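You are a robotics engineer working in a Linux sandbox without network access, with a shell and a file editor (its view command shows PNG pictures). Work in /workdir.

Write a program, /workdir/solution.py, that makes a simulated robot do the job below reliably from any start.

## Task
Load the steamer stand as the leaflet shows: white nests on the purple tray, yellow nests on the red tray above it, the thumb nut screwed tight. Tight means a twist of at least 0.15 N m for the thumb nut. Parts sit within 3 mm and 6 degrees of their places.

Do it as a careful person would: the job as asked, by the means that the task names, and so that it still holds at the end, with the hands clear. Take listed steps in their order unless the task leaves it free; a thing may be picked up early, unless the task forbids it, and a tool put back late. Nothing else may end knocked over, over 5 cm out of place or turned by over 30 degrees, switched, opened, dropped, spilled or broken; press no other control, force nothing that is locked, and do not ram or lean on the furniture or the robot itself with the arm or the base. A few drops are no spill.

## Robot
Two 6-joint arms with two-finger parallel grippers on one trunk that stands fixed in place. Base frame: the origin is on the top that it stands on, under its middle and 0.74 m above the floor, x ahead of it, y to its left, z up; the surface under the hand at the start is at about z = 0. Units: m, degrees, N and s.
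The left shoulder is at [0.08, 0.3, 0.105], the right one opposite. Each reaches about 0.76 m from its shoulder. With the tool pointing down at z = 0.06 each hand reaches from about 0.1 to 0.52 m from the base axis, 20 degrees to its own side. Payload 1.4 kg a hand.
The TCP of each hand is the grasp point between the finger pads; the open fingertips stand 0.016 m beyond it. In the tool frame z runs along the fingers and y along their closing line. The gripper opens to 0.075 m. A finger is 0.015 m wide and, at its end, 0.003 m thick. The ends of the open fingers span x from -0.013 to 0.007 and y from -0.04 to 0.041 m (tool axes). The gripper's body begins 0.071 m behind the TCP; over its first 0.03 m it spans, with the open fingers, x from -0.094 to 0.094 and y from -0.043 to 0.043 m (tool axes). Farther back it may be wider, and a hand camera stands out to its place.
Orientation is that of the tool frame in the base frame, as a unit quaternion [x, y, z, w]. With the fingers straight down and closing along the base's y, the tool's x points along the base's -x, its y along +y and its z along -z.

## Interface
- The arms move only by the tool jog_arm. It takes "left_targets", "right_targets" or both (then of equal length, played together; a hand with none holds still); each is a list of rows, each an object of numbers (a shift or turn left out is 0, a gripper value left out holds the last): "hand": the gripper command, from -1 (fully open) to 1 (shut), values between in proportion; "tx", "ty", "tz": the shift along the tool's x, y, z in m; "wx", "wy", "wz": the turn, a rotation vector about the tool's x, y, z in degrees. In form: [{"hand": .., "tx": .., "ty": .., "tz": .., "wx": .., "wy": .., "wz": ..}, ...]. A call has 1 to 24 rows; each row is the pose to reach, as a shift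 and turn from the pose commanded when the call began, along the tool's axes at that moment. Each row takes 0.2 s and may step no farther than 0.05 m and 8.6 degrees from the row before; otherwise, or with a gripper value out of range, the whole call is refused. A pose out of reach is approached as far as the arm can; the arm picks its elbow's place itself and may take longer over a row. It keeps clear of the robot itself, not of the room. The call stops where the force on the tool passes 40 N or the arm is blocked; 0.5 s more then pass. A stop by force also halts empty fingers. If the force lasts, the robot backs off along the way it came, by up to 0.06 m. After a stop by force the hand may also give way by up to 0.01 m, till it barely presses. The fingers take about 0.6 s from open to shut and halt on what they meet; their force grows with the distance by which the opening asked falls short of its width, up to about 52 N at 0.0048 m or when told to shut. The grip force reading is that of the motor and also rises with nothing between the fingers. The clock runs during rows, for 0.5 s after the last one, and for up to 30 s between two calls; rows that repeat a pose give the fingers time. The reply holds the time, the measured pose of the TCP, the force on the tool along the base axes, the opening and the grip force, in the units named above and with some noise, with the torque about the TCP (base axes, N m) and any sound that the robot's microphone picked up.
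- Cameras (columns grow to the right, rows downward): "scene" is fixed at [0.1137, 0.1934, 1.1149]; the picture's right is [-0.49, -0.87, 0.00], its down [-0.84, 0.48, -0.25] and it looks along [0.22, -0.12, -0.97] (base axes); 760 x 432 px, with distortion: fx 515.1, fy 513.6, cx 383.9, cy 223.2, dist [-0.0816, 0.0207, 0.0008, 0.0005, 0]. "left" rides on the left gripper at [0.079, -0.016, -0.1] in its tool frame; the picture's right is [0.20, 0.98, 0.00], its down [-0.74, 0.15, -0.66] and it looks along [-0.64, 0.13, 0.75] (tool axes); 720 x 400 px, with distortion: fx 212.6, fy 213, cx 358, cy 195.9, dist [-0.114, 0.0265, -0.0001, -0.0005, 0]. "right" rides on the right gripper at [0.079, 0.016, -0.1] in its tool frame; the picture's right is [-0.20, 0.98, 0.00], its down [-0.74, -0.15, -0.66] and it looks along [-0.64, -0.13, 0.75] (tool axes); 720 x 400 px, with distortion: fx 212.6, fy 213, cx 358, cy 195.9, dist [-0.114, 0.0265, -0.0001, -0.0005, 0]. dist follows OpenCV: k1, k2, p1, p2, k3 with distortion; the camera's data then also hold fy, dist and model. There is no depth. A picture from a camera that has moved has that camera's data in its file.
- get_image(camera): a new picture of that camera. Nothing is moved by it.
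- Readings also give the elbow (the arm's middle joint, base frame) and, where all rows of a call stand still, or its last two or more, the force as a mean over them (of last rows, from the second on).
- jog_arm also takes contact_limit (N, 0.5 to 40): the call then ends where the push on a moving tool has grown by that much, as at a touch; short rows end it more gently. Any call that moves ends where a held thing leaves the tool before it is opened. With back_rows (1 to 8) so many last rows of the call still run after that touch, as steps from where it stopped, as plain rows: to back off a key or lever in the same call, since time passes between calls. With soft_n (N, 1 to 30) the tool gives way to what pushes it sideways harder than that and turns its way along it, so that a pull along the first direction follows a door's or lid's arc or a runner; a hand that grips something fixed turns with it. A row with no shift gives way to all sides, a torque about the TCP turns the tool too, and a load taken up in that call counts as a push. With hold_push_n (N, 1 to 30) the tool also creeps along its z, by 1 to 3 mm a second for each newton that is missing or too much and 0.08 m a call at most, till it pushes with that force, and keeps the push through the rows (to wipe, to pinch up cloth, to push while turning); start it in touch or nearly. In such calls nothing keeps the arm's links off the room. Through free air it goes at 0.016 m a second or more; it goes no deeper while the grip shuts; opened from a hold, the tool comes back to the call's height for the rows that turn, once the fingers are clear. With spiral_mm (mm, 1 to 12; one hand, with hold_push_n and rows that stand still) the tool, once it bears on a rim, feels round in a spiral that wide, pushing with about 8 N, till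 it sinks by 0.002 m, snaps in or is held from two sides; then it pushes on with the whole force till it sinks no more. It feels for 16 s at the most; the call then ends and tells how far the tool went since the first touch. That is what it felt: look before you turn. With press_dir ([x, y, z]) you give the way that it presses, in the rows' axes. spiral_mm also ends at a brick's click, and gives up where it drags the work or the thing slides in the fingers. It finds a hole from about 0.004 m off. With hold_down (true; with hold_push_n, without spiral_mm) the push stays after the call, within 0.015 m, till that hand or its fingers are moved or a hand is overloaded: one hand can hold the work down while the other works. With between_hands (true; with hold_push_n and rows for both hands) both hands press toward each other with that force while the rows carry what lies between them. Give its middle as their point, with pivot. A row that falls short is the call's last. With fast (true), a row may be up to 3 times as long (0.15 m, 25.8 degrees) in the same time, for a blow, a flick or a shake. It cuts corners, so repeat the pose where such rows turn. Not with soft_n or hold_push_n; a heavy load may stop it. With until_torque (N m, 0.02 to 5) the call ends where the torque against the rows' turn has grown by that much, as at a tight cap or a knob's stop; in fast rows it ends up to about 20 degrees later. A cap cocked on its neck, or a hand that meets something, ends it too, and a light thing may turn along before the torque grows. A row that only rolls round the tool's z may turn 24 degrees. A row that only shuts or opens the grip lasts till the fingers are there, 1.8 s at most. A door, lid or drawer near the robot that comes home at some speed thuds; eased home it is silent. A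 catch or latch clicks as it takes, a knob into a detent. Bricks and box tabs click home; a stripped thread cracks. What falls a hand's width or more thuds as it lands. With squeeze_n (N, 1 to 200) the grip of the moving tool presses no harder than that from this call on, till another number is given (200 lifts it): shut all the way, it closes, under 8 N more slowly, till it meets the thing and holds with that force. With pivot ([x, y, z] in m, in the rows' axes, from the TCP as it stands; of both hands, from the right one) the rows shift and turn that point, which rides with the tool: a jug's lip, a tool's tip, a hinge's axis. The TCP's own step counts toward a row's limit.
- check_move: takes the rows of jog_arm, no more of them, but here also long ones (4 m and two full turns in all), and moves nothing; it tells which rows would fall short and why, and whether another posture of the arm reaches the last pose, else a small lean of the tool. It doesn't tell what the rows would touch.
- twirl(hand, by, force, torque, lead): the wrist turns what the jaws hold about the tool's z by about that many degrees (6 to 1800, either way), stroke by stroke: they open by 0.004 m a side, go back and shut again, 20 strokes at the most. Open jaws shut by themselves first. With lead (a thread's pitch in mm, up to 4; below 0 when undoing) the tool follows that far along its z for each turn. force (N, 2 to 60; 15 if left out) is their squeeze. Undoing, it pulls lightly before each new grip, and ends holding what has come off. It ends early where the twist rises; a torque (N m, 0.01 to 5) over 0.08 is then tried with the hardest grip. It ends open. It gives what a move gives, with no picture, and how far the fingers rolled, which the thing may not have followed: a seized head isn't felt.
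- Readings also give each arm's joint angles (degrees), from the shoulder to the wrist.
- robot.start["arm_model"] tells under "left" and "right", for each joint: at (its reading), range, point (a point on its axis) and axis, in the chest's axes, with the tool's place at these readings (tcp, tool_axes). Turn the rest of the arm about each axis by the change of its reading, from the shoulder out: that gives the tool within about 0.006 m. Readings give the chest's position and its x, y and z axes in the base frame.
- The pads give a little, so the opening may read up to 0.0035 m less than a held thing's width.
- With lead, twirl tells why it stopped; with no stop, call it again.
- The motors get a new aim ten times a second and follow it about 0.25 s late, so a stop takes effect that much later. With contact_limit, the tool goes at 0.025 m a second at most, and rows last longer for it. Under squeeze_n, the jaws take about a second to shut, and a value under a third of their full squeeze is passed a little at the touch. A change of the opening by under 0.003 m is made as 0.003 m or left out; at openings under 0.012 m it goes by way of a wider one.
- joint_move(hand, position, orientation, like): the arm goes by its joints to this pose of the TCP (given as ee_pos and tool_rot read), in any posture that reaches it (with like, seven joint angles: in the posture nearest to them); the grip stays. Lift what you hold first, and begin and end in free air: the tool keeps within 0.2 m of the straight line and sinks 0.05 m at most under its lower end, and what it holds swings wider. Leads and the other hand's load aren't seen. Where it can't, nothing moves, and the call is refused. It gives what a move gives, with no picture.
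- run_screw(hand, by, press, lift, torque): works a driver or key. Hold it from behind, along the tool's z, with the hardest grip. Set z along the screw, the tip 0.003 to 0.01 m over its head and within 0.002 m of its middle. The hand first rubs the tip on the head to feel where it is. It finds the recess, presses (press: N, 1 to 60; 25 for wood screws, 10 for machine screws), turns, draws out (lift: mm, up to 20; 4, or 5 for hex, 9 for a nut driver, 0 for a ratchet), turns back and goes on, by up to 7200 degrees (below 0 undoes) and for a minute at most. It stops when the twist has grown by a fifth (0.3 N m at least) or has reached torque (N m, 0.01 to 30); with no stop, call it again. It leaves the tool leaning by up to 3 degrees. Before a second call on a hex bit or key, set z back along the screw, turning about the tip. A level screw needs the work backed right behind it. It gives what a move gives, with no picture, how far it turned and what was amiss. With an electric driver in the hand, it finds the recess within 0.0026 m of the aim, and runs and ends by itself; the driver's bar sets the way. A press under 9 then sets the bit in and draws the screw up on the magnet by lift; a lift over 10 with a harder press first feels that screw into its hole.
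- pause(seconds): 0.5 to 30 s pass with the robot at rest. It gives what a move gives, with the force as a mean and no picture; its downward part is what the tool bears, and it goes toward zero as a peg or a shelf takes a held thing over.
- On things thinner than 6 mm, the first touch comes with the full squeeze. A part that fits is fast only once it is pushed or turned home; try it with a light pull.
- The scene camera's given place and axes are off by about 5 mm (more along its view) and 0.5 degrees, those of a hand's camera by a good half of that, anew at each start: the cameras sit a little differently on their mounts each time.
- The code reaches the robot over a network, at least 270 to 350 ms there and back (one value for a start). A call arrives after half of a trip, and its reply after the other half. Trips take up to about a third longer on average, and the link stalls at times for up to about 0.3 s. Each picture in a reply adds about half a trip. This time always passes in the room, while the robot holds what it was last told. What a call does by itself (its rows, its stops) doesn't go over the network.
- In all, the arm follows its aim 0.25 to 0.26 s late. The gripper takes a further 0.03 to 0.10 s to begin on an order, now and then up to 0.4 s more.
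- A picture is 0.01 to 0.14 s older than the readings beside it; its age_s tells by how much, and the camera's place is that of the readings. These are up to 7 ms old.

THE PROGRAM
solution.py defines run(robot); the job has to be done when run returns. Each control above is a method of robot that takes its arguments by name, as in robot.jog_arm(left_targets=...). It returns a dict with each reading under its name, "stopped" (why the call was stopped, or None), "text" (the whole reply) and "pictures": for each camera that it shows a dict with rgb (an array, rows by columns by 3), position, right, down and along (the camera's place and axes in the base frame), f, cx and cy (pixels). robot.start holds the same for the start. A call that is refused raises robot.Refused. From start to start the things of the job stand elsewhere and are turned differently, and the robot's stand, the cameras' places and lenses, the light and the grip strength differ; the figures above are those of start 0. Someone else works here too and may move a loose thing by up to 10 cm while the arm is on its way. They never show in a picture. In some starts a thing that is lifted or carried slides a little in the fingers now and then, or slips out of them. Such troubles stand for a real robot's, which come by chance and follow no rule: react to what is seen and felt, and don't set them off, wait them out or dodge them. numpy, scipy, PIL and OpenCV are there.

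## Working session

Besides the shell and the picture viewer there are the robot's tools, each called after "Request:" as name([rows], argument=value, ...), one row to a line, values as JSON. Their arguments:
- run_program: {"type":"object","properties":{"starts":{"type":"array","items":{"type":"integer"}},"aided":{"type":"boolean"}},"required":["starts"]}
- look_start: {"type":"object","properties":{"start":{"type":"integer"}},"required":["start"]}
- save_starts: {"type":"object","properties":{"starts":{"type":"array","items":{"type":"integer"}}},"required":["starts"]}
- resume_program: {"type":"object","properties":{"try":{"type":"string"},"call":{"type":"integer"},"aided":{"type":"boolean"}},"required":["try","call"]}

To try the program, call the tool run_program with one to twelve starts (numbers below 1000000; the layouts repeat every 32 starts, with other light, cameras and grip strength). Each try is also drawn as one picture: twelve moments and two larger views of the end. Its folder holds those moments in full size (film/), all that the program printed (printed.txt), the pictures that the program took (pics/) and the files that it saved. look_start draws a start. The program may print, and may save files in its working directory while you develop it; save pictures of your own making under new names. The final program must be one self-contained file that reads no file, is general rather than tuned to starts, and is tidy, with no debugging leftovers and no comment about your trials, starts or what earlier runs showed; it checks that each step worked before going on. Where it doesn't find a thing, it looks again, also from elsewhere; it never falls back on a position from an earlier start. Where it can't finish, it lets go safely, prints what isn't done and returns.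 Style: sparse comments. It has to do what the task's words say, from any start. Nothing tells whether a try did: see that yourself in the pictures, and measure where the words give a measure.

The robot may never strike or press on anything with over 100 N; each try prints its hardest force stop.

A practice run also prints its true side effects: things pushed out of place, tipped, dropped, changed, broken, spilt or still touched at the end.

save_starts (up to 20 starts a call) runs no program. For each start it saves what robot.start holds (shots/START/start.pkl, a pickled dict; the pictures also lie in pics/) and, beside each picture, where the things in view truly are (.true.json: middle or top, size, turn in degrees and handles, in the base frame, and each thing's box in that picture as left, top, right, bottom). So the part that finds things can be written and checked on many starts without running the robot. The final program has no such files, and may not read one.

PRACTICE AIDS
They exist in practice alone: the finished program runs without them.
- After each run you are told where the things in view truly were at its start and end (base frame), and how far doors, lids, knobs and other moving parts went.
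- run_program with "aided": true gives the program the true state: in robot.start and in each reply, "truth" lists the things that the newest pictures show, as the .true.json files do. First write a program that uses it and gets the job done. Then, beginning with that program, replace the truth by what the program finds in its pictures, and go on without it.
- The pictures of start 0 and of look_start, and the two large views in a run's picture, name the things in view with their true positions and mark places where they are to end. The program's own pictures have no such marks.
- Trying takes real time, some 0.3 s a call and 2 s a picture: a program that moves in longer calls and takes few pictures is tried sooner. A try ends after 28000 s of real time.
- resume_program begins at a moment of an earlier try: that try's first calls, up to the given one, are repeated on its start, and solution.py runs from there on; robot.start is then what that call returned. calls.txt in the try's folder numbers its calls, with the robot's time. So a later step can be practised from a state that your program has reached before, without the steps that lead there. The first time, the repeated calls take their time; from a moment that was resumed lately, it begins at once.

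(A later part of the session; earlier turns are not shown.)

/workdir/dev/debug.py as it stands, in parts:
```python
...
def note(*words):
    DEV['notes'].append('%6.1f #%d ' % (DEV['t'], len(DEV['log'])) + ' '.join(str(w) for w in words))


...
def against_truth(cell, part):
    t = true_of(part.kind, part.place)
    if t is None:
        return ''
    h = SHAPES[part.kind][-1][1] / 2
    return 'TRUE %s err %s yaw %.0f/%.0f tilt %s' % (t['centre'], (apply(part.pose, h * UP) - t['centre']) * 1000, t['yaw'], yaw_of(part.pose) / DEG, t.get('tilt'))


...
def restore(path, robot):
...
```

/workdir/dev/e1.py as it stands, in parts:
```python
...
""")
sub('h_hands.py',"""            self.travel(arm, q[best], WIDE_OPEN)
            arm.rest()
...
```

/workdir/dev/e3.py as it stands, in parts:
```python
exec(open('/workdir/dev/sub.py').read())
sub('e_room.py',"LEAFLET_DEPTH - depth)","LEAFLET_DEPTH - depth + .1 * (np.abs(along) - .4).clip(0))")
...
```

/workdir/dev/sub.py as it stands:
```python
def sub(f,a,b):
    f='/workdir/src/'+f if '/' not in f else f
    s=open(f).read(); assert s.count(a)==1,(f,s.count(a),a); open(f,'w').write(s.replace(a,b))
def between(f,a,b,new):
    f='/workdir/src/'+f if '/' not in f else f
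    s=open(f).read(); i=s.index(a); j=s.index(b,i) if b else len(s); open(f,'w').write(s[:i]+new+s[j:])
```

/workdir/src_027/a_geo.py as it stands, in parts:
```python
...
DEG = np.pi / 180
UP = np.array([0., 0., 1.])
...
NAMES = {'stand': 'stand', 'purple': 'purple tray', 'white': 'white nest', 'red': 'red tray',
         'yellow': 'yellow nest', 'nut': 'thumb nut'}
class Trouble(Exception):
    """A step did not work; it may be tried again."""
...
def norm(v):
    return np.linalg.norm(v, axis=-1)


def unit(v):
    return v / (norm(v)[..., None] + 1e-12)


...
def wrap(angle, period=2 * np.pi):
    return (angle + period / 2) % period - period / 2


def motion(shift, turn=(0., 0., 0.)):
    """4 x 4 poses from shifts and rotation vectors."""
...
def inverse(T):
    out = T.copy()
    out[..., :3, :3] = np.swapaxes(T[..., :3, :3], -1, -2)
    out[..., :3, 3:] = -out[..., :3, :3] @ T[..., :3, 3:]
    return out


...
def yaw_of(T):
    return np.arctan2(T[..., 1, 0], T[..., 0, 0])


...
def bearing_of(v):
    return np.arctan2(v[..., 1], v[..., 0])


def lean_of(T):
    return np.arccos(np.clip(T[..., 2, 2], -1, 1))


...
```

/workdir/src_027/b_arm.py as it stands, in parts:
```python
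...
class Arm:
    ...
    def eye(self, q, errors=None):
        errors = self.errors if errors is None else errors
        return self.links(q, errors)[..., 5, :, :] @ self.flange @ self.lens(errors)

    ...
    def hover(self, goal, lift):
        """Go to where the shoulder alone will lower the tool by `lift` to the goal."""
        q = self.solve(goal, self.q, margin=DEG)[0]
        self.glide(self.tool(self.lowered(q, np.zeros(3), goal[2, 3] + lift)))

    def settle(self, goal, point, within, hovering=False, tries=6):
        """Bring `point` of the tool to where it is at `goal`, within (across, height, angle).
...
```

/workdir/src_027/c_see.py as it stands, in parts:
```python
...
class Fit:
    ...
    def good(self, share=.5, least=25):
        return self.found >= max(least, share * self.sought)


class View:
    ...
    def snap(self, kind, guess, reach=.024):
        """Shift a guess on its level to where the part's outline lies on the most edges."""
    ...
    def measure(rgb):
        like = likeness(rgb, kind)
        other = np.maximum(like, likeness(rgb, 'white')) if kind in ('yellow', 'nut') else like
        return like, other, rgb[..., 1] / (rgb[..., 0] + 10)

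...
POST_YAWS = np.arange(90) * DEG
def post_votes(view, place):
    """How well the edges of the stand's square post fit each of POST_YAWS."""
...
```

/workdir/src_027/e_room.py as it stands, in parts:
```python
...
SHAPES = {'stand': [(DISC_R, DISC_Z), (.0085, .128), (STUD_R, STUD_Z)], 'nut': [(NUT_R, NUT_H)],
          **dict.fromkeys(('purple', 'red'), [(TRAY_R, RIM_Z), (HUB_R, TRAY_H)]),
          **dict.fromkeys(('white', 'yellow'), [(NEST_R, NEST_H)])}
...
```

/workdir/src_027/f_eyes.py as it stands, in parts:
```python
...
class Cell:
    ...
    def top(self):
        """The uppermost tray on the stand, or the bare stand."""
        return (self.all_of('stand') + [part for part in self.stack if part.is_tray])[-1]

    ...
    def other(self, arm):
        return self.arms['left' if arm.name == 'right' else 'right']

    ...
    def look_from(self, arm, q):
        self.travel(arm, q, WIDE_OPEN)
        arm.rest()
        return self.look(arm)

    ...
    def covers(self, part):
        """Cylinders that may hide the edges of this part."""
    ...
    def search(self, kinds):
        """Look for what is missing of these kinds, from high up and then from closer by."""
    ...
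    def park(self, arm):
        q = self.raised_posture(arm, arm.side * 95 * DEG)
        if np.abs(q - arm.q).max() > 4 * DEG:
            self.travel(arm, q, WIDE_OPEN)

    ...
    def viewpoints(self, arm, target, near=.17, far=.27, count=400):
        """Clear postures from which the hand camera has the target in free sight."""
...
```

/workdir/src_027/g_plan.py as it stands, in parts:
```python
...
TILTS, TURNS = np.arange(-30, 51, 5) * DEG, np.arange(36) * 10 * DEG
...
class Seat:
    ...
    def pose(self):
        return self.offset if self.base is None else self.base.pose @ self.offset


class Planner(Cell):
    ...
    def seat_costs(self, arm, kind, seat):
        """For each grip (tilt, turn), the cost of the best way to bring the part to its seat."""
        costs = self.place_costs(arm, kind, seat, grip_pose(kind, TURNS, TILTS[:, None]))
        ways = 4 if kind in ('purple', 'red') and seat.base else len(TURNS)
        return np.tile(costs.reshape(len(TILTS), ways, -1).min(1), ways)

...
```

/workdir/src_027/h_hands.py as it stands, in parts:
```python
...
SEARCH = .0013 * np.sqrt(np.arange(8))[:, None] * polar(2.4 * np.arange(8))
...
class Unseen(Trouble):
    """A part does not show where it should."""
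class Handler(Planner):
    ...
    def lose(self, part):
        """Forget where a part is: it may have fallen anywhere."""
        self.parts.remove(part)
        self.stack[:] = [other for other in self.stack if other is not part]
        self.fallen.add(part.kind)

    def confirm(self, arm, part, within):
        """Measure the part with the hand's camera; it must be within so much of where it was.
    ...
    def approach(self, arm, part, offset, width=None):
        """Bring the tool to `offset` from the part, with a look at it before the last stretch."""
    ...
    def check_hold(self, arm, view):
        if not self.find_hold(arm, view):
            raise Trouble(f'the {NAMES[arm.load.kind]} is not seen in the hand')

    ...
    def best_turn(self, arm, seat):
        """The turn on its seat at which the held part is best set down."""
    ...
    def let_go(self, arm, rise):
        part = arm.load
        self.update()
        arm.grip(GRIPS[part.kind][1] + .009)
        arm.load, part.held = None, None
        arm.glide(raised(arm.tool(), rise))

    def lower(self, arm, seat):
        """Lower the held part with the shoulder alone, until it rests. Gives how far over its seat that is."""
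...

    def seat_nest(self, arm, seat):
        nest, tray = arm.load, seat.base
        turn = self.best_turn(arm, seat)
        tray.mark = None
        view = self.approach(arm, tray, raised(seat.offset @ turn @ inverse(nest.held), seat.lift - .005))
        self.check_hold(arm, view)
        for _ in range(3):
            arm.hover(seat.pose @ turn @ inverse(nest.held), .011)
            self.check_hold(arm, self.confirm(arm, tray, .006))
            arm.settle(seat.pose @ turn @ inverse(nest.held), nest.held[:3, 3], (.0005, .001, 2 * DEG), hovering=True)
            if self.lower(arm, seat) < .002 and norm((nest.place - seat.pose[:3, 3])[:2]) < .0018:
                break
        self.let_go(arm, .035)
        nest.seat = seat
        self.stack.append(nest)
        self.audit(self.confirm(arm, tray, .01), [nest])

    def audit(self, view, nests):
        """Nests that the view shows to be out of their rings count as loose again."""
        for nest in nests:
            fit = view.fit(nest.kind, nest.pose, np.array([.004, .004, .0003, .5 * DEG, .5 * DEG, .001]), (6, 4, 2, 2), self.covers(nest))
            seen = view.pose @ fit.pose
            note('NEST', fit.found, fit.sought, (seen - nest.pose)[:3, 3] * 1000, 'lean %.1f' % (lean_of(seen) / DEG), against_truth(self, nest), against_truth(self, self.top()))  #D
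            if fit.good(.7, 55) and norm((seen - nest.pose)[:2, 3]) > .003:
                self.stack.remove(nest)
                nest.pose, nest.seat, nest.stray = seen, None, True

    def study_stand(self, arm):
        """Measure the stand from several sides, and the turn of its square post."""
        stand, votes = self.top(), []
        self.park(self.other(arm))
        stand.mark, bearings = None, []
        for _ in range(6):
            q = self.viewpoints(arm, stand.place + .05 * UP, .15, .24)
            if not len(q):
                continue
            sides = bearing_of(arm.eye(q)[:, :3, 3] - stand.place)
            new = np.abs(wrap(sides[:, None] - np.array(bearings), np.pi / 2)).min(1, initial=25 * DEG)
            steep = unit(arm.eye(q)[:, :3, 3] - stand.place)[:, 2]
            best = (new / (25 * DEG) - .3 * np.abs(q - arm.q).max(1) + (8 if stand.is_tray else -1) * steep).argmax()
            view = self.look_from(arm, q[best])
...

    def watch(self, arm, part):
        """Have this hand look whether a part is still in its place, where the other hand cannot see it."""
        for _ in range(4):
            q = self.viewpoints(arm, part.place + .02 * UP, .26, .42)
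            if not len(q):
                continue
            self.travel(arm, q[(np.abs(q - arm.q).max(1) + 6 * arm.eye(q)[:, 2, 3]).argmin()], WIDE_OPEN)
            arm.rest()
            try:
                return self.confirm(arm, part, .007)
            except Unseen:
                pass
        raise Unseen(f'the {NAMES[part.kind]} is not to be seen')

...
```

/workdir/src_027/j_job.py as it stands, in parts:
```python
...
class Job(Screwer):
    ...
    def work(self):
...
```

```bash
cd /workdir && cat > dev/b4.py <<'E'
import glob,re,sys,numpy as np,collections
rows=collections.defaultdict(list)
for r in sys.argv[1:]:
  for d in sorted(glob.glob('/workdir/runs/%s_*'%r)):
    L=open(d+'/notes.txt').read().splitlines(); by=collections.defaultdict(list)
    for l in L:
        m=re.search(r'(#\d+) NEST (\d+) (\d+) \[(.*?)\] lean \S+ TRUE \[(.*?)\]',l)
        if m: by[m[1]].append((int(m[2]),int(m[3]),np.hypot(*list(map(float,m[4].split()))[:2]),'white' if float(m[5].split(',')[2])<.07 else 'yellow',d[-12:],m[1]))
    for v in by.values():
        for x in v: rows[x[3],len(v)>1].append(x)
for k,R in sorted(rows.items()):
    a=np.array([r[:3] for r in R]); sh=a[:,0]/np.maximum(a[:,1],1)
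    print(k,len(R),'sought',np.percentile(a[:,1],[5,25,50,75]),'share',np.percentile(sh[a[:,1]>44],[0,5,25,50,75]).round(2),'ok(.6,40) %.2f'%np.mean((sh>=.6)&(a[:,0]>=40)),'off',np.percentile(a[(sh>=.6)&(a[:,0]>=40),2],[50,90,99,100]).round(1))
    print('   ',[(r[0],r[1],round(r[2],1),r[4],r[5]) for r in R if r[2]>1.7])
E
python dev/b4.py 026 027
```

```text
('white', False) 96 sought [62.5 90.  90.  90. ] share [0.3  0.76 0.9  0.94 0.98] ok(.6,40) 0.99 off [0.7 1.2 1.7 1.9]
    [(50, 52, np.float64(1.7), '027_start192', '#293'), (83, 84, np.float64(1.9), '027_start200', '#220')]
('white', True) 192 sought [16.  44.  67.5 90. ] share [0.68 0.74 0.91 0.96 1.  ] ok(.6,40) 0.77 off [0.8 1.3 1.8 2. ]
    [(57, 73, np.float64(1.8), '/026_start10', '#324'), (34, 39, np.float64(6.8), '027_start201', '#324'), (16, 25, np.float64(3.1), '027_start201', '#327'), (82, 90, np.float64(2.0), '027_start212', '#305')]
('yellow', False) 96 sought [56.5 75.  90.  90. ] share [0.43 0.54 0.67 0.74 0.79] ok(.6,40) 0.86 off [1.2 2.  2.5 2.7]
    [(68, 90, np.float64(1.8), '026_start112', '#383'), (47, 62, np.float64(2.7), '026_start112', '#410'), (66, 90, np.float64(1.8), '026_start112', '#433'), (65, 78, np.float64(2.1), '026_start120', '#471'), (66, 90, np.float64(1.7), '026_start147', '#405'), (61, 90, np.float64(1.9), '026_start147', '#480'), (38, 52, np.float64(2.4), '026_start150', '#422'), (37, 58, np.float64(2.8), '026_start153', '#376'), (39, 58, np.float64(2.1), '/026_start23', '#424'), (42, 59, np.float64(2.0), 's/026_start4', '#370'), (55, 90, np.float64(2.3), 's/026_start5', '#377'), (35, 50, np.float64(2.3), 's/026_start5', '#402'), (71, 90, np.float64(2.1), 's/026_start6', '#384'), (60, 90, np.float64(1.8), 's/026_start6', '#459'), (48, 90, np.float64(2.2), '027_start192', '#420'),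 (71, 90, np.float64(1.7), '027_start192', '#446'), (43, 74, np.float64(2.5), '027_start192', '#496'), (81, 90, np.float64(2.4), '027_start193', '#421'), (42, 52, np.float64(1.8), '027_start193', '#477'), (82, 90, np.float64(1.8), '027_start199', '#411'), (69, 90, np.float64(2.2), '027_start204', '#417'), (66, 90, np.float64(2.1), '027_start207', '#408'), (44, 70, np.float64(2.4), '027_start207', '#437'), (45, 90, np.float64(1.9), '027_start207', '#463'), (63, 90, np.float64(1.8), '027_start210', '#407'), (74, 90, np.float64(1.7), '027_start212', '#369'), (73, 90, np.float64(2.2), '027_start212', '#420')]
('yellow', True) 230 sought [20.45 51.25 71.5  90.  ] share [0.47 0.64 0.73 0.81 0.88] ok(.6,40) 0.74 off [1.1 1.7 2.3 2.5]
    [(30, 31, np.float64(1.9), '/026_start10', '#635'), (17, 29, np.float64(2.2), '/026_start10', '#638'), (70, 90, np.float64(1.8), '026_start110', '#609'), (62, 90, np.float64(1.9), '026_start112', '#605'), (42, 60, np.float64(1.8), '026_start112', '#605'), (65, 80, np.float64(1.8), '026_start120', '#693'), (35, 37, np.float64(1.7), '026_start147', '#646'), (42, 55, np.float64(1.7), '026_start153', '#579'), (16, 16, np.float64(1.9), '026_start153', '#582'), (60, 68, np.float64(1.8), '/026_start23', '#607'), (61, 90, np.float64(2.2), '/026_start28', '#722'), (40, 57, np.float64(2.1), '/026_start28', '#722'), (24, 30, np.float64(2.3), '/026_start28', '#722'), (36, 61, np.float64(2.0), 's/026_start4', '#896'), (39, 57, np.float64(2.0), 's/026_start4', '#899'), (19, 19, np.float64(2.9), 's/026_start5', '#590'), (56, 75, np.float64(2.0), 's/026_start5', '#590'), (60, 90, np.float64(2.5), 's/026_start5', '#593'), (83, 100, np.float64(1.8), 's/026_start6', '#712'), (84, 100, np.float64(1.8), 's/026_start6', '#715'), (34, 50, np.float64(1.9), '027_start201',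 '#650'), (19, 19, np.float64(1.9), '027_start201', '#650'), (59, 90, np.float64(1.8), '027_start203', '#581'), (42, 65, np.float64(2.5), '027_start223', '#594'), (15, 15, np.float64(1.8), '027_start223', '#597')]
```

```bash
cd /workdir && cat > /tmp/e.py <<'E'
exec(open('/workdir/dev/sub.py').read())
between('h_hands.py','    def seat_nest(','    def watch(','''    def seat_nest(self, arm, seat):
        nest, tray = arm.load, seat.base
        turn = self.best_turn(arm, seat)

        def goal(aside):
            return motion(aside) @ seat.pose @ turn @ inverse(nest.held)

        tray.mark = None
        self.check_hold(arm, self.approach(arm, tray, inverse(tray.pose) @ goal((seat.lift - .005) * UP)))
        for aside in 1.2 * SEARCH[[0, 0, 1, 2, 3, 4]]:
            arm.hover(goal(aside), .011)
            self.check_hold(arm, self.confirm(arm, tray, .006))
            arm.settle(goal(aside), nest.held[:3, 3], (.0005, .001, 2 * DEG), hovering=True)
            if self.lower(arm, seat) < .002 and norm((nest.place - seat.pose[:3, 3])[:2]) < .0018 + norm(aside):
                break
        else:
            raise Trouble(f'the {NAMES[nest.kind]} does not go into its ring')
        self.let_go(arm, .035)
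        nest.seat = seat
        self.stack.append(nest)
        if not self.settled(self.confirm(arm, tray, .01), nest):
            self.inspect(arm, [nest], 0)

    def settled(self, view, nest):
        """Whether the view tells if a nest is in its ring. If it is out, it counts as loose again."""
        spread = np.array([.004, .004, .0003, .5 * DEG, .5 * DEG, .001])
        fit = view.fit(nest.kind, nest.pose, spread, (6, 4, 2, 2), self.covers(nest))
        seen = view.pose @ fit.pose
        off = norm((seen - nest.pose)[:2, 3])
        note('NEST', fit.found, fit.sought, (seen - nest.pose)[:3, 3] * 1000, 'lean %.1f' % (lean_of(seen) / DEG), against_truth(self, nest), against_truth(self, self.top()))  #D
        if not fit.good(.58, 38) or .0027 < off < .0035:
            return False
        if off > .003:
            print(f'a {NAMES[nest.kind]} is out of its ring')
            self.stack.remove(nest)
            nest.pose, nest.seat, nest.stray = seen, None, True
        return True

    def inspect(self, arm, nests, least=2):
        """Look down on the top tray, at least so many times, until each of these nests has been made out."""
        tray, sides = self.top(), []
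        self.park(self.other(arm))
        for turn in range(10):
            if len(sides) >= least and not nests:
                return
            target = nests[turn % len(nests)] if nests and (sides or not least) else tray
            view = self.look_from_new_side(arm, target.place + SHAPES[target.kind][-1][1] * UP, sides, 8)
            if view and self.measure(view, tray) is not None:
                sides.append(bearing_of(view.pose[:3, 3] - tray.place))
                nests = [nest for nest in nests if not self.settled(view, nest)]
        if not sides:
            raise Unseen(f'the {NAMES[tray.kind]} is not to be seen')
        for nest in nests:
            print(f'a {NAMES[nest.kind]} does not show in its ring')
            self.lose(nest)

    def look_from_new_side(self, arm, target, sides, steepness):
        """A close view from a bearing that differs from `sides`, the steeper the higher `steepness` is."""
        q = self.viewpoints(arm, target, .15, .24)
        if len(q):
            rays = unit(arm.eye(q)[:, :3, 3] - target)
            new = np.abs(wrap(bearing_of(rays)[:, None] - np.array(sides), np.pi / 2)).min(1, initial=25 * DEG)
            merit = new / (25 * DEG) - .3 * np.abs(q - arm.q).max(1) + steepness * rays[:, 2]
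            return self.look_from(arm, q[merit.argmax()])

    def study_stand(self, arm):
        """Measure the stand from several sides: the turn of its square post, or the nests on its top tray."""
        stand, sides, votes = self.top(), [], []
        stand.mark = None
        if stand.is_tray:
            return self.inspect(arm, [part for part in self.stack if part.seat.base is stand and part.kind != 'nut'])
        self.park(self.other(arm))
        for _ in range(6):
            view = self.look_from_new_side(arm, stand.place + .05 * UP, sides, -1)
            off = view and self.measure(view, stand)
            if off is None:
                continue
            if off > .008:
                sides, votes = [], []
            sides.append(bearing_of(view.pose[:3, 3] - stand.place))
            votes.append(post_votes(view, stand.place))
            note('votes', votes[-1].argmax(), '%.1f' % np.ptp(votes[-1]))  #D
            if len(votes) == 3:
                stand.square = POST_YAWS[sum(votes).argmax()] - yaw_of(stand.pose)
                note('stand', against_truth(self, stand), 'square %.0f' % (stand.square / DEG))  #D
                return
        raise Unseen('the stand is not to be seen')

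''')
sub('g_plan.py','''        ways = 4 if kind in ('purple', 'red') and seat.base else len(TURNS)
''','''        if kind in ('white', 'yellow') and seat.base:
            # A hand that is tilted far sees its nest edge-on.
            costs += 1.5 * (TILTS[:, None] / (5 * DEG) - 7).clip(0) ** 2
        ways = 4 if kind in ('purple', 'red') and seat.base else len(TURNS)
''')
E
python /tmp/e.py; cat dev/x3.py; cat > dev/x11.py <<'E'
RESUME = '/workdir/runs/027_start201/state_05.pkl'


def run(robot):
    job = restore(RESUME, robot)
    job.work()
    print('checked', job.checked)
E
python dev/build.py dev/x11.py; grep -n "CHECKPOINT" runs/027_start201/notes.txt; sed -n 315,322p runs/027_start201/calls.txt | cut -c1-150
```

```text
def run(robot):
    c = restore('/workdir/runs/016_start27/state_nut.pkl', robot)
    for arm in c.arms.values():
        arm.adrift = True
        arm.find_aim()
    c.tighten()
158: 297.6 #132 CHECKPOINT 00 after call 132
188: 338.1 #152 CHECKPOINT 00 after call 152
250: 422.0 #197 CHECKPOINT 01 after call 197
288: 469.4 #222 CHECKPOINT 02 after call 222
329: 526.2 #251 CHECKPOINT 03 after call 251
368: 567.0 #276 CHECKPOINT 04 after call 276
422: 647.7 #319 CHECKPOINT 05 after call 319
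488: 745.3 #366 CHECKPOINT 06 after call 366
527: 796.0 #392 CHECKPOINT 07 after call 392
566: 838.9 #419 CHECKPOINT 08 after call 419
606: 883.9 #445 CHECKPOINT 09 after call 445
643: 930.0 #471 CHECKPOINT 10 after call 471
694: 989.9 #508 CHECKPOINT 11 after call 508
795:1351.8 #644 CHECKPOINT 12 after call 644
813:1370.0 #652 CHECKPOINT 12 after call 652
315 642.0 s jog_arm
316 644.4 s jog_arm
317 645.6 s jog_arm
318 647.7 s jog_arm
319 648.0 s get_image
320 655.2 s jog_arm
321 660.3 s jog_arm
322 665.2 s jog_arm
```

Request:
resume_program(try="027_start201", call=319, aided=true)

```text
start 201: the program ran to its end; ended at 1548 s after 421 calls; force stops 0; side effects: none; picture: runs/028_start201/film.png
truly, at the start (base frame, m): steamer stand middle [0.345, -0.186, 0.074], turned -95.0 degrees; purple lined steaming tray middle [0.217, 0.05, 0.025], turned -71.0 degrees; white noodle nest middle [0.495, -0.18, 0.009], turned 90.0 degrees; white noodle nest middle [0.503, -0.097, 0.009], turned 2.0 degrees; white noodle nest middle [0.444, 0.048, 0.009], turned 166.0 degrees; white noodle nest middle [0.636, 0.047, 0.009], turned 177.0 degrees; red lined steaming tray middle [0.224, -0.488, 0.025], turned 171.0 degrees; yellow noodle nest middle [0.515, -0.275, 0.009], turned -123.0 degrees; yellow noodle nest middle [0.495, -0.368, 0.009], turned 130.0 degrees; yellow noodle nest middle [0.427, -0.51, 0.009], turned 157.0 degrees; yellow noodle nest middle [0.554, -0.61, 0.009], turned -107.0 degrees; thumb nut middle [0.335, -0.322, 0.012], turned 159.0 degrees; plunger peg middle [0.375, 0.285, 0.053], turned 90.0 degrees; plunger cap middle [0.375, 0.21, 0.011], turned 90.0 degrees; knurled collar middle [0.375, 0.375, 0.007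], turned 90.0 degrees; pale plunger bar middle [0.485, 0.34, 0.008], turned -91.0 degrees
truly, at the end (base frame, m): steamer stand middle [0.345, -0.186, 0.074], turned -95.0 degrees; purple lined steaming tray middle [0.344, -0.186, 0.057], turned -94.0 degrees; white noodle nest middle [0.403, -0.19, 0.047], turned 69.0 degrees; white noodle nest middle [0.34, -0.244, 0.047], turned -174.0 degrees; white noodle nest middle [0.287, -0.181, 0.047], turned 132.0 degrees; white noodle nest middle [0.349, -0.128, 0.047], turned 102.0 degrees; red lined steaming tray middle [0.344, -0.186, 0.107], turned -96.0 degrees; yellow noodle nest middle [0.351, -0.127, 0.097], turned -81.0 degrees; yellow noodle nest middle [0.403, -0.19, 0.097], turned 153.0 degrees; yellow noodle nest middle [0.288, -0.18, 0.097], turned -170.0 degrees; yellow noodle nest middle [0.34, -0.243, 0.097], turned -32.0 degrees; thumb nut middle [0.345, -0.186, 0.144], turned -172.0 degrees; stiff dough ball middle [0.265, 0.365, 0.023], turned 90.0 degrees; stiff dough ball middle [0.265, 0.305, 0.023], turned 90.0 degrees
a white nest does not show in its ring
a nest is out of its ring
checked True
```

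```bash
cd /workdir && head -150 runs/028_start201/notes.txt | grep -v "settle \|travel" | cut -c1-200 | head -90
```

```text
   0.0 #0 plan red [[2.6]] [[8.3]] 0 0
   0.0 #0 chosen red right tilt 20 cost 2.6 [ 0.14 -0.51  0.  ] -> [ 0.35 -0.19  0.08]
 665.4 #5 match right purple 47 50 [ 1.39  0.65 -0.41] [0.13 0.03 0.27] True
 665.4 #5 measured right purple off 1.5 from 0.22 mark 16 TRUE [0.344, -0.186, 0.057] err [ 7.75 -2.88 -0.07] yaw -95/-6 tilt 0
 665.4 #5 NEST 32 32 [ 0.95  0.75 -0.  ] lean 0.0 TRUE [0.287, -0.18, 0.047] err [ 7.05 -3.01 -0.37] yaw 131/-6 tilt 0 TRUE [0.344, -0.186, 0.057] err [ 7.75 -2.88 -0.07] yaw -95/-6 tilt 0
 665.4 #5 NEST 86 87 [ 0.13 -0.4   0.06] lean 0.2 TRUE [0.34, -0.244, 0.047] err [ 5.89 -2.58 -0.37] yaw -174/-6 tilt 0 TRUE [0.344, -0.186, 0.057] err [ 7.75 -2.88 -0.07] yaw -95/-6 tilt 0
 665.4 #5 NEST 75 75 [ 0.48 -0.26  0.08] lean 0.2 TRUE [0.403, -0.191, 0.047] err [ 6.46 -3.74 -0.37] yaw 68/-6 tilt 0 TRUE [0.344, -0.186, 0.057] err [ 7.75 -2.88 -0.07] yaw -95/-6 tilt 0
 665.4 #5 NEST 36 39 [-0.71  6.79  0.15] lean 0.2 TRUE [0.348, -0.121, 0.05] err [  9.62 -10.17  -3.37] yaw 113/-6 tilt 6 TRUE [0.344, -0.186, 0.057] err [ 7.75 -2.88 -0.07] yaw -95/-6 tilt 0
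 670.5 #8 match right purple 60 73 [-0.34  0.39  0.75] [ 0.2   0.16 -0.  ] True
 670.5 #8 measured right purple off 0.5 from 0.20 mark 16 TRUE [0.344, -0.186, 0.057] err [ 7.62 -2.71  0.08] yaw -95/-6 tilt 0
 670.5 #8 NEST 16 16 [0.73 0.88 0.  ] lean 0.0 TRUE [0.287, -0.18, 0.047] err [ 6.91 -2.86 -0.21] yaw 131/-6 tilt 0 TRUE [0.344, -0.186, 0.057] err [ 7.62 -2.71  0.08] yaw -95/-6 tilt 0
 670.5 #8 NEST 21 90 [ 1.86  1.46 -0.07] lean 0.2 TRUE [0.348, -0.121, 0.05] err [ 9.46 -9.99 -3.18] yaw 113/-6 tilt 6 TRUE [0.344, -0.186, 0.057] err [ 7.62 -2.71  0.08] yaw -95/-6 tilt 0
 676.5 #11 match right purple 48 66 [-0.02  0.4   0.3 ] [0.15 0.13 0.18] True
 676.5 #11 measured right purple off 0.4 from 0.19 mark 16 TRUE [0.344, -0.186, 0.057] err [ 7.55 -2.53  0.17] yaw -95/-6 tilt 0
 676.5 #11 NEST 90 90 [0.92 0.62 0.04] lean 0.2 TRUE [0.287, -0.18, 0.047] err [ 6.84 -2.75 -0.11] yaw 131/-6 tilt 0 TRUE [0.344, -0.186, 0.057] err [ 7.55 -2.53  0.17] yaw -95/-6 tilt 0
 676.5 #11 NEST 31 83 [0.06 1.09 0.16] lean 0.2 TRUE [0.348, -0.121, 0.05] err [ 9.33 -9.81 -3.08] yaw 113/-6 tilt 6 TRUE [0.344, -0.186, 0.057] err [ 7.55 -2.53  0.17] yaw -95/-6 tilt 0
 681.0 #14 match right purple 35 40 [ 0.23 -0.1   0.07] [0.22 0.1  0.05] True
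 681.0 #14 measured right purple off 0.2 from 0.18 mark 16 TRUE [0.344, -0.186, 0.057] err [ 7.6  -2.54  0.19] yaw -95/-6 tilt 0
 681.0 #14 NEST 24 77 [-1.18 -0.64  0.02] lean 0.1 TRUE [0.348, -0.121, 0.05] err [ 9.39 -9.81 -3.04] yaw 113/-6 tilt 6 TRUE [0.344, -0.186, 0.057] err [ 7.6  -2.54  0.19] yaw -95/-6 tilt 0
 685.8 #17 match right purple 43 62 [ 0.28 -0.35  0.39] [-0.03  0.59  0.41] True
 685.8 #17 measured right purple off 0.4 from 0.21 mark 16 TRUE [0.344, -0.186, 0.057] err [ 7.62 -2.56  0.21] yaw -95/-6 tilt 0
 685.8 #17 NEST 40 90 [-0.98 -0.37  0.16] lean 0.5 TRUE [0.348, -0.121, 0.05] err [ 9.37 -9.83 -3.01] yaw 113/-6 tilt 6 TRUE [0.344, -0.186, 0.057] err [ 7.62 -2.56  0.21] yaw -95/-6 tilt 0
 690.7 #20 match right purple 43 58 [-0.81  0.82  0.16] [ 0.32  0.06 -0.32] True
 690.7 #20 measured right purple off 1.2 from 0.19 mark 16 TRUE [0.344, -0.186, 0.057] err [ 7.49 -2.49  0.19] yaw -95/-6 tilt 0
 690.7 #20 NEST 30 90 [-1.14  0.31  0.02] lean 0.1 TRUE [0.348, -0.121, 0.05] err [ 9.25 -9.76 -3.02] yaw 113/-6 tilt 6 TRUE [0.344, -0.186, 0.057] err [ 7.49 -2.49  0.19] yaw -95/-6 tilt 0
 694.6 #23 match right purple 38 45 [-0.2  -0.07  0.39] [ 0.09 -0.1  -0.13] True
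 694.6 #23 measured right purple off 0.2 from 0.17 mark 16 TRUE [0.344, -0.186, 0.057] err [ 7.48 -2.45  0.24] yaw -95/-6 tilt 0
 694.6 #23 NEST 30 90 [-1.38 -0.9   0.09] lean 0.2 TRUE [0.348, -0.121, 0.05] err [ 9.24 -9.72 -2.96] yaw 113/-6 tilt 6 TRUE [0.344, -0.186, 0.057] err [ 7.48 -2.45  0.24] yaw -95/-6 tilt 0
 698.5 #26 match right purple 36 50 [ 0.43 -0.17 -0.87] [0.08 0.   0.3 ] True
 698.5 #26 measured right purple off 0.5 from 0.18 mark 16 TRUE [0.344, -0.186, 0.057] err [ 7.52 -2.5   0.17] yaw -95/-6 tilt 0
 698.5 #26 NEST 36 90 [-1.35 -0.53  0.12] lean 0.2 TRUE [0.348, -0.121, 0.05] err [ 9.23 -9.76 -3.02] yaw 113/-6 tilt 6 TRUE [0.344, -0.186, 0.057] err [ 7.52 -2.5   0.17] yaw -95/-6 tilt 0
 703.2 #29 match right purple 45 56 [-0.02  0.01  0.06] [ 0.22 -0.   -0.1 ] True
 703.2 #29 measured right purple off 0.0 from 0.19 mark 16 TRUE [0.344, -0.186, 0.057] err [ 7.52 -2.49  0.17] yaw -95/-6 tilt 0
 703.2 #29 NEST 26 90 [-1.18  0.08 -0.01] lean 0.2 TRUE [0.348, -0.121, 0.05] err [ 9.25 -9.75 -3.  ] yaw 113/-6 tilt 6 TRUE [0.344, -0.186, 0.057] err [ 7.52 -2.49  0.17] yaw -95/-6 tilt 0
 707.5 #32 match right purple 54 60 [-0.04 -0.27 -0.51] [ 0.07 -0.1   0.02] True
 707.5 #32 measured right purple off 0.3 from 0.19 mark 16 TRUE [0.344, -0.186, 0.057] err [ 7.48 -2.52  0.14] yaw -95/-6 tilt 0
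 707.5 #32 NEST 24 90 [ 0.43  0.4  -0.08] lean 0.2 TRUE [0.348, -0.121, 0.05] err [ 9.2  -9.78 -3.02] yaw 113/-6 tilt 6 TRUE [0.344, -0.186, 0.057] err [ 7.48 -2.52  0.14] yaw -95/-6 tilt 0
 707.5 #32 TROUBLE a nest is out of its ring ['    ~~~~~~~~~~^^', '    arm, seat = self.choose(self.left_to_do()[0])', '  File "solution.py", line 2012, in choose']
 797.7 #75 match right purple 85 100 [ 0.1  -0.9  -1.29] [ 0.49 -0.5  -0.11] True
 797.7 #75 measured right purple off 0.9 from 0.34 mark 16 TRUE [0.344, -0.186, 0.057] err [ 7.43 -2.55  0.11] yaw -95/-6 tilt 0
 797.7 #75 match right purple 77 125 [-0.68 -0.02  0.92] [ 0.14 -0.44  0.14] True
 797.7 #75 measured right purple off 0.7 from 0.35 mark 16 TRUE [0.344, -0.186, 0.057] err [ 7.41 -2.54  0.14] yaw -95/-6 tilt 0
 797.7 #75 match right red 286 310 [0.08 0.43 0.13] [ 0.18  0.24 -0.  ] True
 797.7 #75 measured right red off 0.4 from 0.37 mark 3 TRUE [0.14, -0.513, 0.025] err [0.88 0.27 0.17] yaw 172/81 tilt 0
 797.7 #75 match right red 265 282 [-0.47  0.59 -1.58] [ 0.06 -0.08 -0.16] True
 797.7 #75 measured right red off 0.8 from 0.42 mark 3 TRUE [0.14, -0.513, 0.025] err [0.87 0.26 0.16] yaw 172/81 tilt 0
 797.7 #75 match left purple 55 114 [ 0.03 -0.52  0.67] [ 0.15 -0.63  0.04] False
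 797.7 #75 match right red 275 297 [-2.62  1.05 -2.93] [ 0.17  0.36 -0.22] True
 797.7 #75 measured right red off 2.8 from 0.50 mark 3 TRUE [0.14, -0.513, 0.025] err [0.87 0.2  0.15] yaw 172/81 tilt 0
 797.7 #75 find white 0.97 True TRUE [0.348, -0.121, 0.05] err [ 7.44 -1.46 -1.86] yaw 113/0 tilt 6
 797.7 #75 find white 0.94 False TRUE [0.403, -0.191, 0.047] err [ 8.44 -5.46  1.14] yaw 68/0 tilt 0
 797.7 #75 find white 0.93 False TRUE [0.287, -0.18, 0.047] err [ 4.44 -2.46  1.14] yaw 131/0 tilt 0
 797.7 #75 find white 0.73 False TRUE [0.34, -0.244, 0.047] err [ 7.44 -6.46  1.14] yaw -174/0 tilt 0
 797.7 #75 find white 0.67 False TRUE [0.403, -0.191, 0.047] err [ 188. -253.  -38.] yaw 68/0 tilt 0
 797.7 #75 find white 0.60 False TRUE [0.403, -0.191, 0.047] err [197. 125. -38.] yaw 68/0 tilt 0
 797.7 #75 find white 0.59 False TRUE [0.403, -0.191, 0.047] err [191. -97. -38.] yaw 68/0 tilt 0
 797.7 #75 find white 0.51 False TRUE [0.403, -0.191, 0.047] err [ 191. -169.  -38.] yaw 68/0 tilt 0
 797.7 #75 find white 0.49 False TRUE [0.403, -0.191, 0.047] err [191.  59. -38.] yaw 68/0 tilt 0
 797.7 #75 find white 0.46 False TRUE [0.348, -0.121, 0.05] err [255. 457. -41.] yaw 113/0 tilt 6
 797.7 #75 find yellow 1.00 True TRUE [0.427, -0.51, 0.009] err [-1. -3.  0.] yaw 157/0 tilt 0
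 797.7 #75 find yellow 0.99 True TRUE [0.495, -0.368, 0.009] err [ 3. -7.  0.] yaw 130/0 tilt 0
 797.7 #75 find yellow 0.98 True TRUE [0.515, -0.275, 0.009] err [ 1. -4.  0.] yaw -123/0 tilt 0
 797.7 #75 find yellow 0.96 True TRUE [0.554, -0.61, 0.009] err [-2. -5.  0.] yaw -107/0 tilt 0
 797.7 #75 find yellow 0.51 False TRUE [0.427, -0.51, 0.009] err [ 2. -3.  0.] yaw 157/0 tilt 0
 797.7 #75 find yellow 0.51 False TRUE [0.495, -0.368, 0.009] err [ 3. -4.  0.] yaw 130/0 tilt 0
 797.7 #75 find yellow 0.51 False TRUE [0.515, -0.275, 0.009] err [ 1. -4.  0.] yaw -123/0 tilt 0
 797.7 #75 find yellow 0.51 False TRUE [0.554, -0.61, 0.009] err [-2. -5.  0.] yaw -107/0 tilt 0
 797.7 #75 find yellow 0.44 True TRUE [0.515, -0.275, 0.009] err [-221.  953.    0.] yaw -123/0 tilt 0
 797.7 #75 find nut 0.89 True TRUE [0.25, -0.324, 0.012] err [ 4. -1.  0.] yaw 160/0 tilt 0
 797.7 #75 find nut 0.65 False TRUE [0.25, -0.324, 0.012] err [88. 44.  0.] yaw 160/0 tilt 0
 797.7 #75 find nut 0.58 False TRUE [0.25, -0.324, 0.012] err [148.  50.   0.] yaw 160/0 tilt 0
 797.7 #75 find nut 0.51 False TRUE [0.25, -0.324, 0.012] err [ 3.16 -1.23  0.01] yaw 160/-10 tilt 0
 797.7 #75 find nut 0.41 False TRUE [0.25, -0.324, 0.012] err [22. 77.  0.] yaw 160/0 tilt 0
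 797.7 #75 plan white [[5.5]] [[10.9]] 0 0
 797.7 #75 chosen white left tilt 30 cost 5.5 [ 0.36 -0.12  0.04] -> [ 0.36 -0.13  0.04]
 816.7 #79 match left white 90 90 [0.59 1.   1.66] [6.2  1.45 0.  ] True
 816.7 #79 measured left white off 1.2 from 0.21 mark None TRUE [0.348, -0.121, 0.05] err [ 8.26 -1.43 -0.25] yaw 113/0 tilt 6
 819.7 #81 match left white 89 90 [-1.44 -1.28  0.61] [-0.16  0.24 -0.  ] True
 819.7 #81 measured left white off 2.0 from 0.17 mark None TRUE [0.348, -0.121, 0.05] err [ 6.88 -2.74  0.25] yaw 113/0 tilt 6
 822.9 #83 match left white 87 90 [ 0.59  0.33 -1.  ] [-0.01  0.6   0.  ] True
 822.9 #83 measured left white off 0.7 from 0.15 mark None TRUE [0.348, -0.121, 0.05] err [ 7.53 -2.3  -0.73] yaw 113/0 tilt 6
 825.2 #85 match left white 78 89 [ 0.97  0.36 -0.26] [-0.2  -0.66 -0.  ] True
 825.2 #85 measured left white off 1.0 from 0.14 mark None TRUE [0.348, -0.121, 0.05] err [ 8.39 -1.88 -0.99] yaw 113/0 tilt 6
 828.0 #86 gripped white width 55.3 6.2
 828.0 #87 hold white [60] 73 [0.61 0.34 0.02] [-0.05  0.04 -0.  ]
 828.0 #87    held TRUE [0.347, -0.121, 0.05] err [ 8.16 -2.29 -1.15] yaw 113/-80 tilt 6 lean 6.1 pad [-0.05 -0.36 14.91]
 830.9 #89 hold white [53, 53, 8] 73 [-0.01 -0.12  0.28] [-0.02  0.05 -0.  ]
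 830.9 #89    held TRUE [0.346, -0.12, 0.083] err [ 7.73 -2.75  0.23] yaw 113/-80 tilt 6 lean 6.4 pad [-0.06 -0.24 14.63]
 830.9 #90 match left purple 49 72 [-0.83 -1.38  0.98] [-1.4   0.03 -0.75] True
 830.9 #90 measured left purple off 1.6 from 0.22 mark 17 TRUE [0.344, -0.186, 0.057] err [ 6.52 -3.39  0.07] yaw -95/-6 tilt 0
```

```bash
cd /workdir && cat > /tmp/e.py <<'E'
exec(open('/workdir/dev/sub.py').read())
sub('h_hands.py','''        fit = view.fit(nest.kind, nest.pose, spread, (6, 4, 2, 2), self.covers(nest))
        seen = view.pose''','''        fit = view.fit(nest.kind, nest.pose, spread, (6, 4, 2, 2), self.covers(nest))
        if not fit.good(.58):
            fit = view.fit(nest.kind, view.snap(nest.kind, nest.pose, .016), spread, (4, 3, 2, 2), self.covers(nest))
        seen = view.pose''')
sub('h_hands.py','''        if not fit.good(.58, 38) or .0027 < off < .0035:
            return False
''','''        if not (fit.good(.58, 38) and off < .0027 or fit.good(.7, 50) and off > .0035):
            return False
''')
E
python /tmp/e.py; python dev/build.py dev
```

```text
(no output)
```

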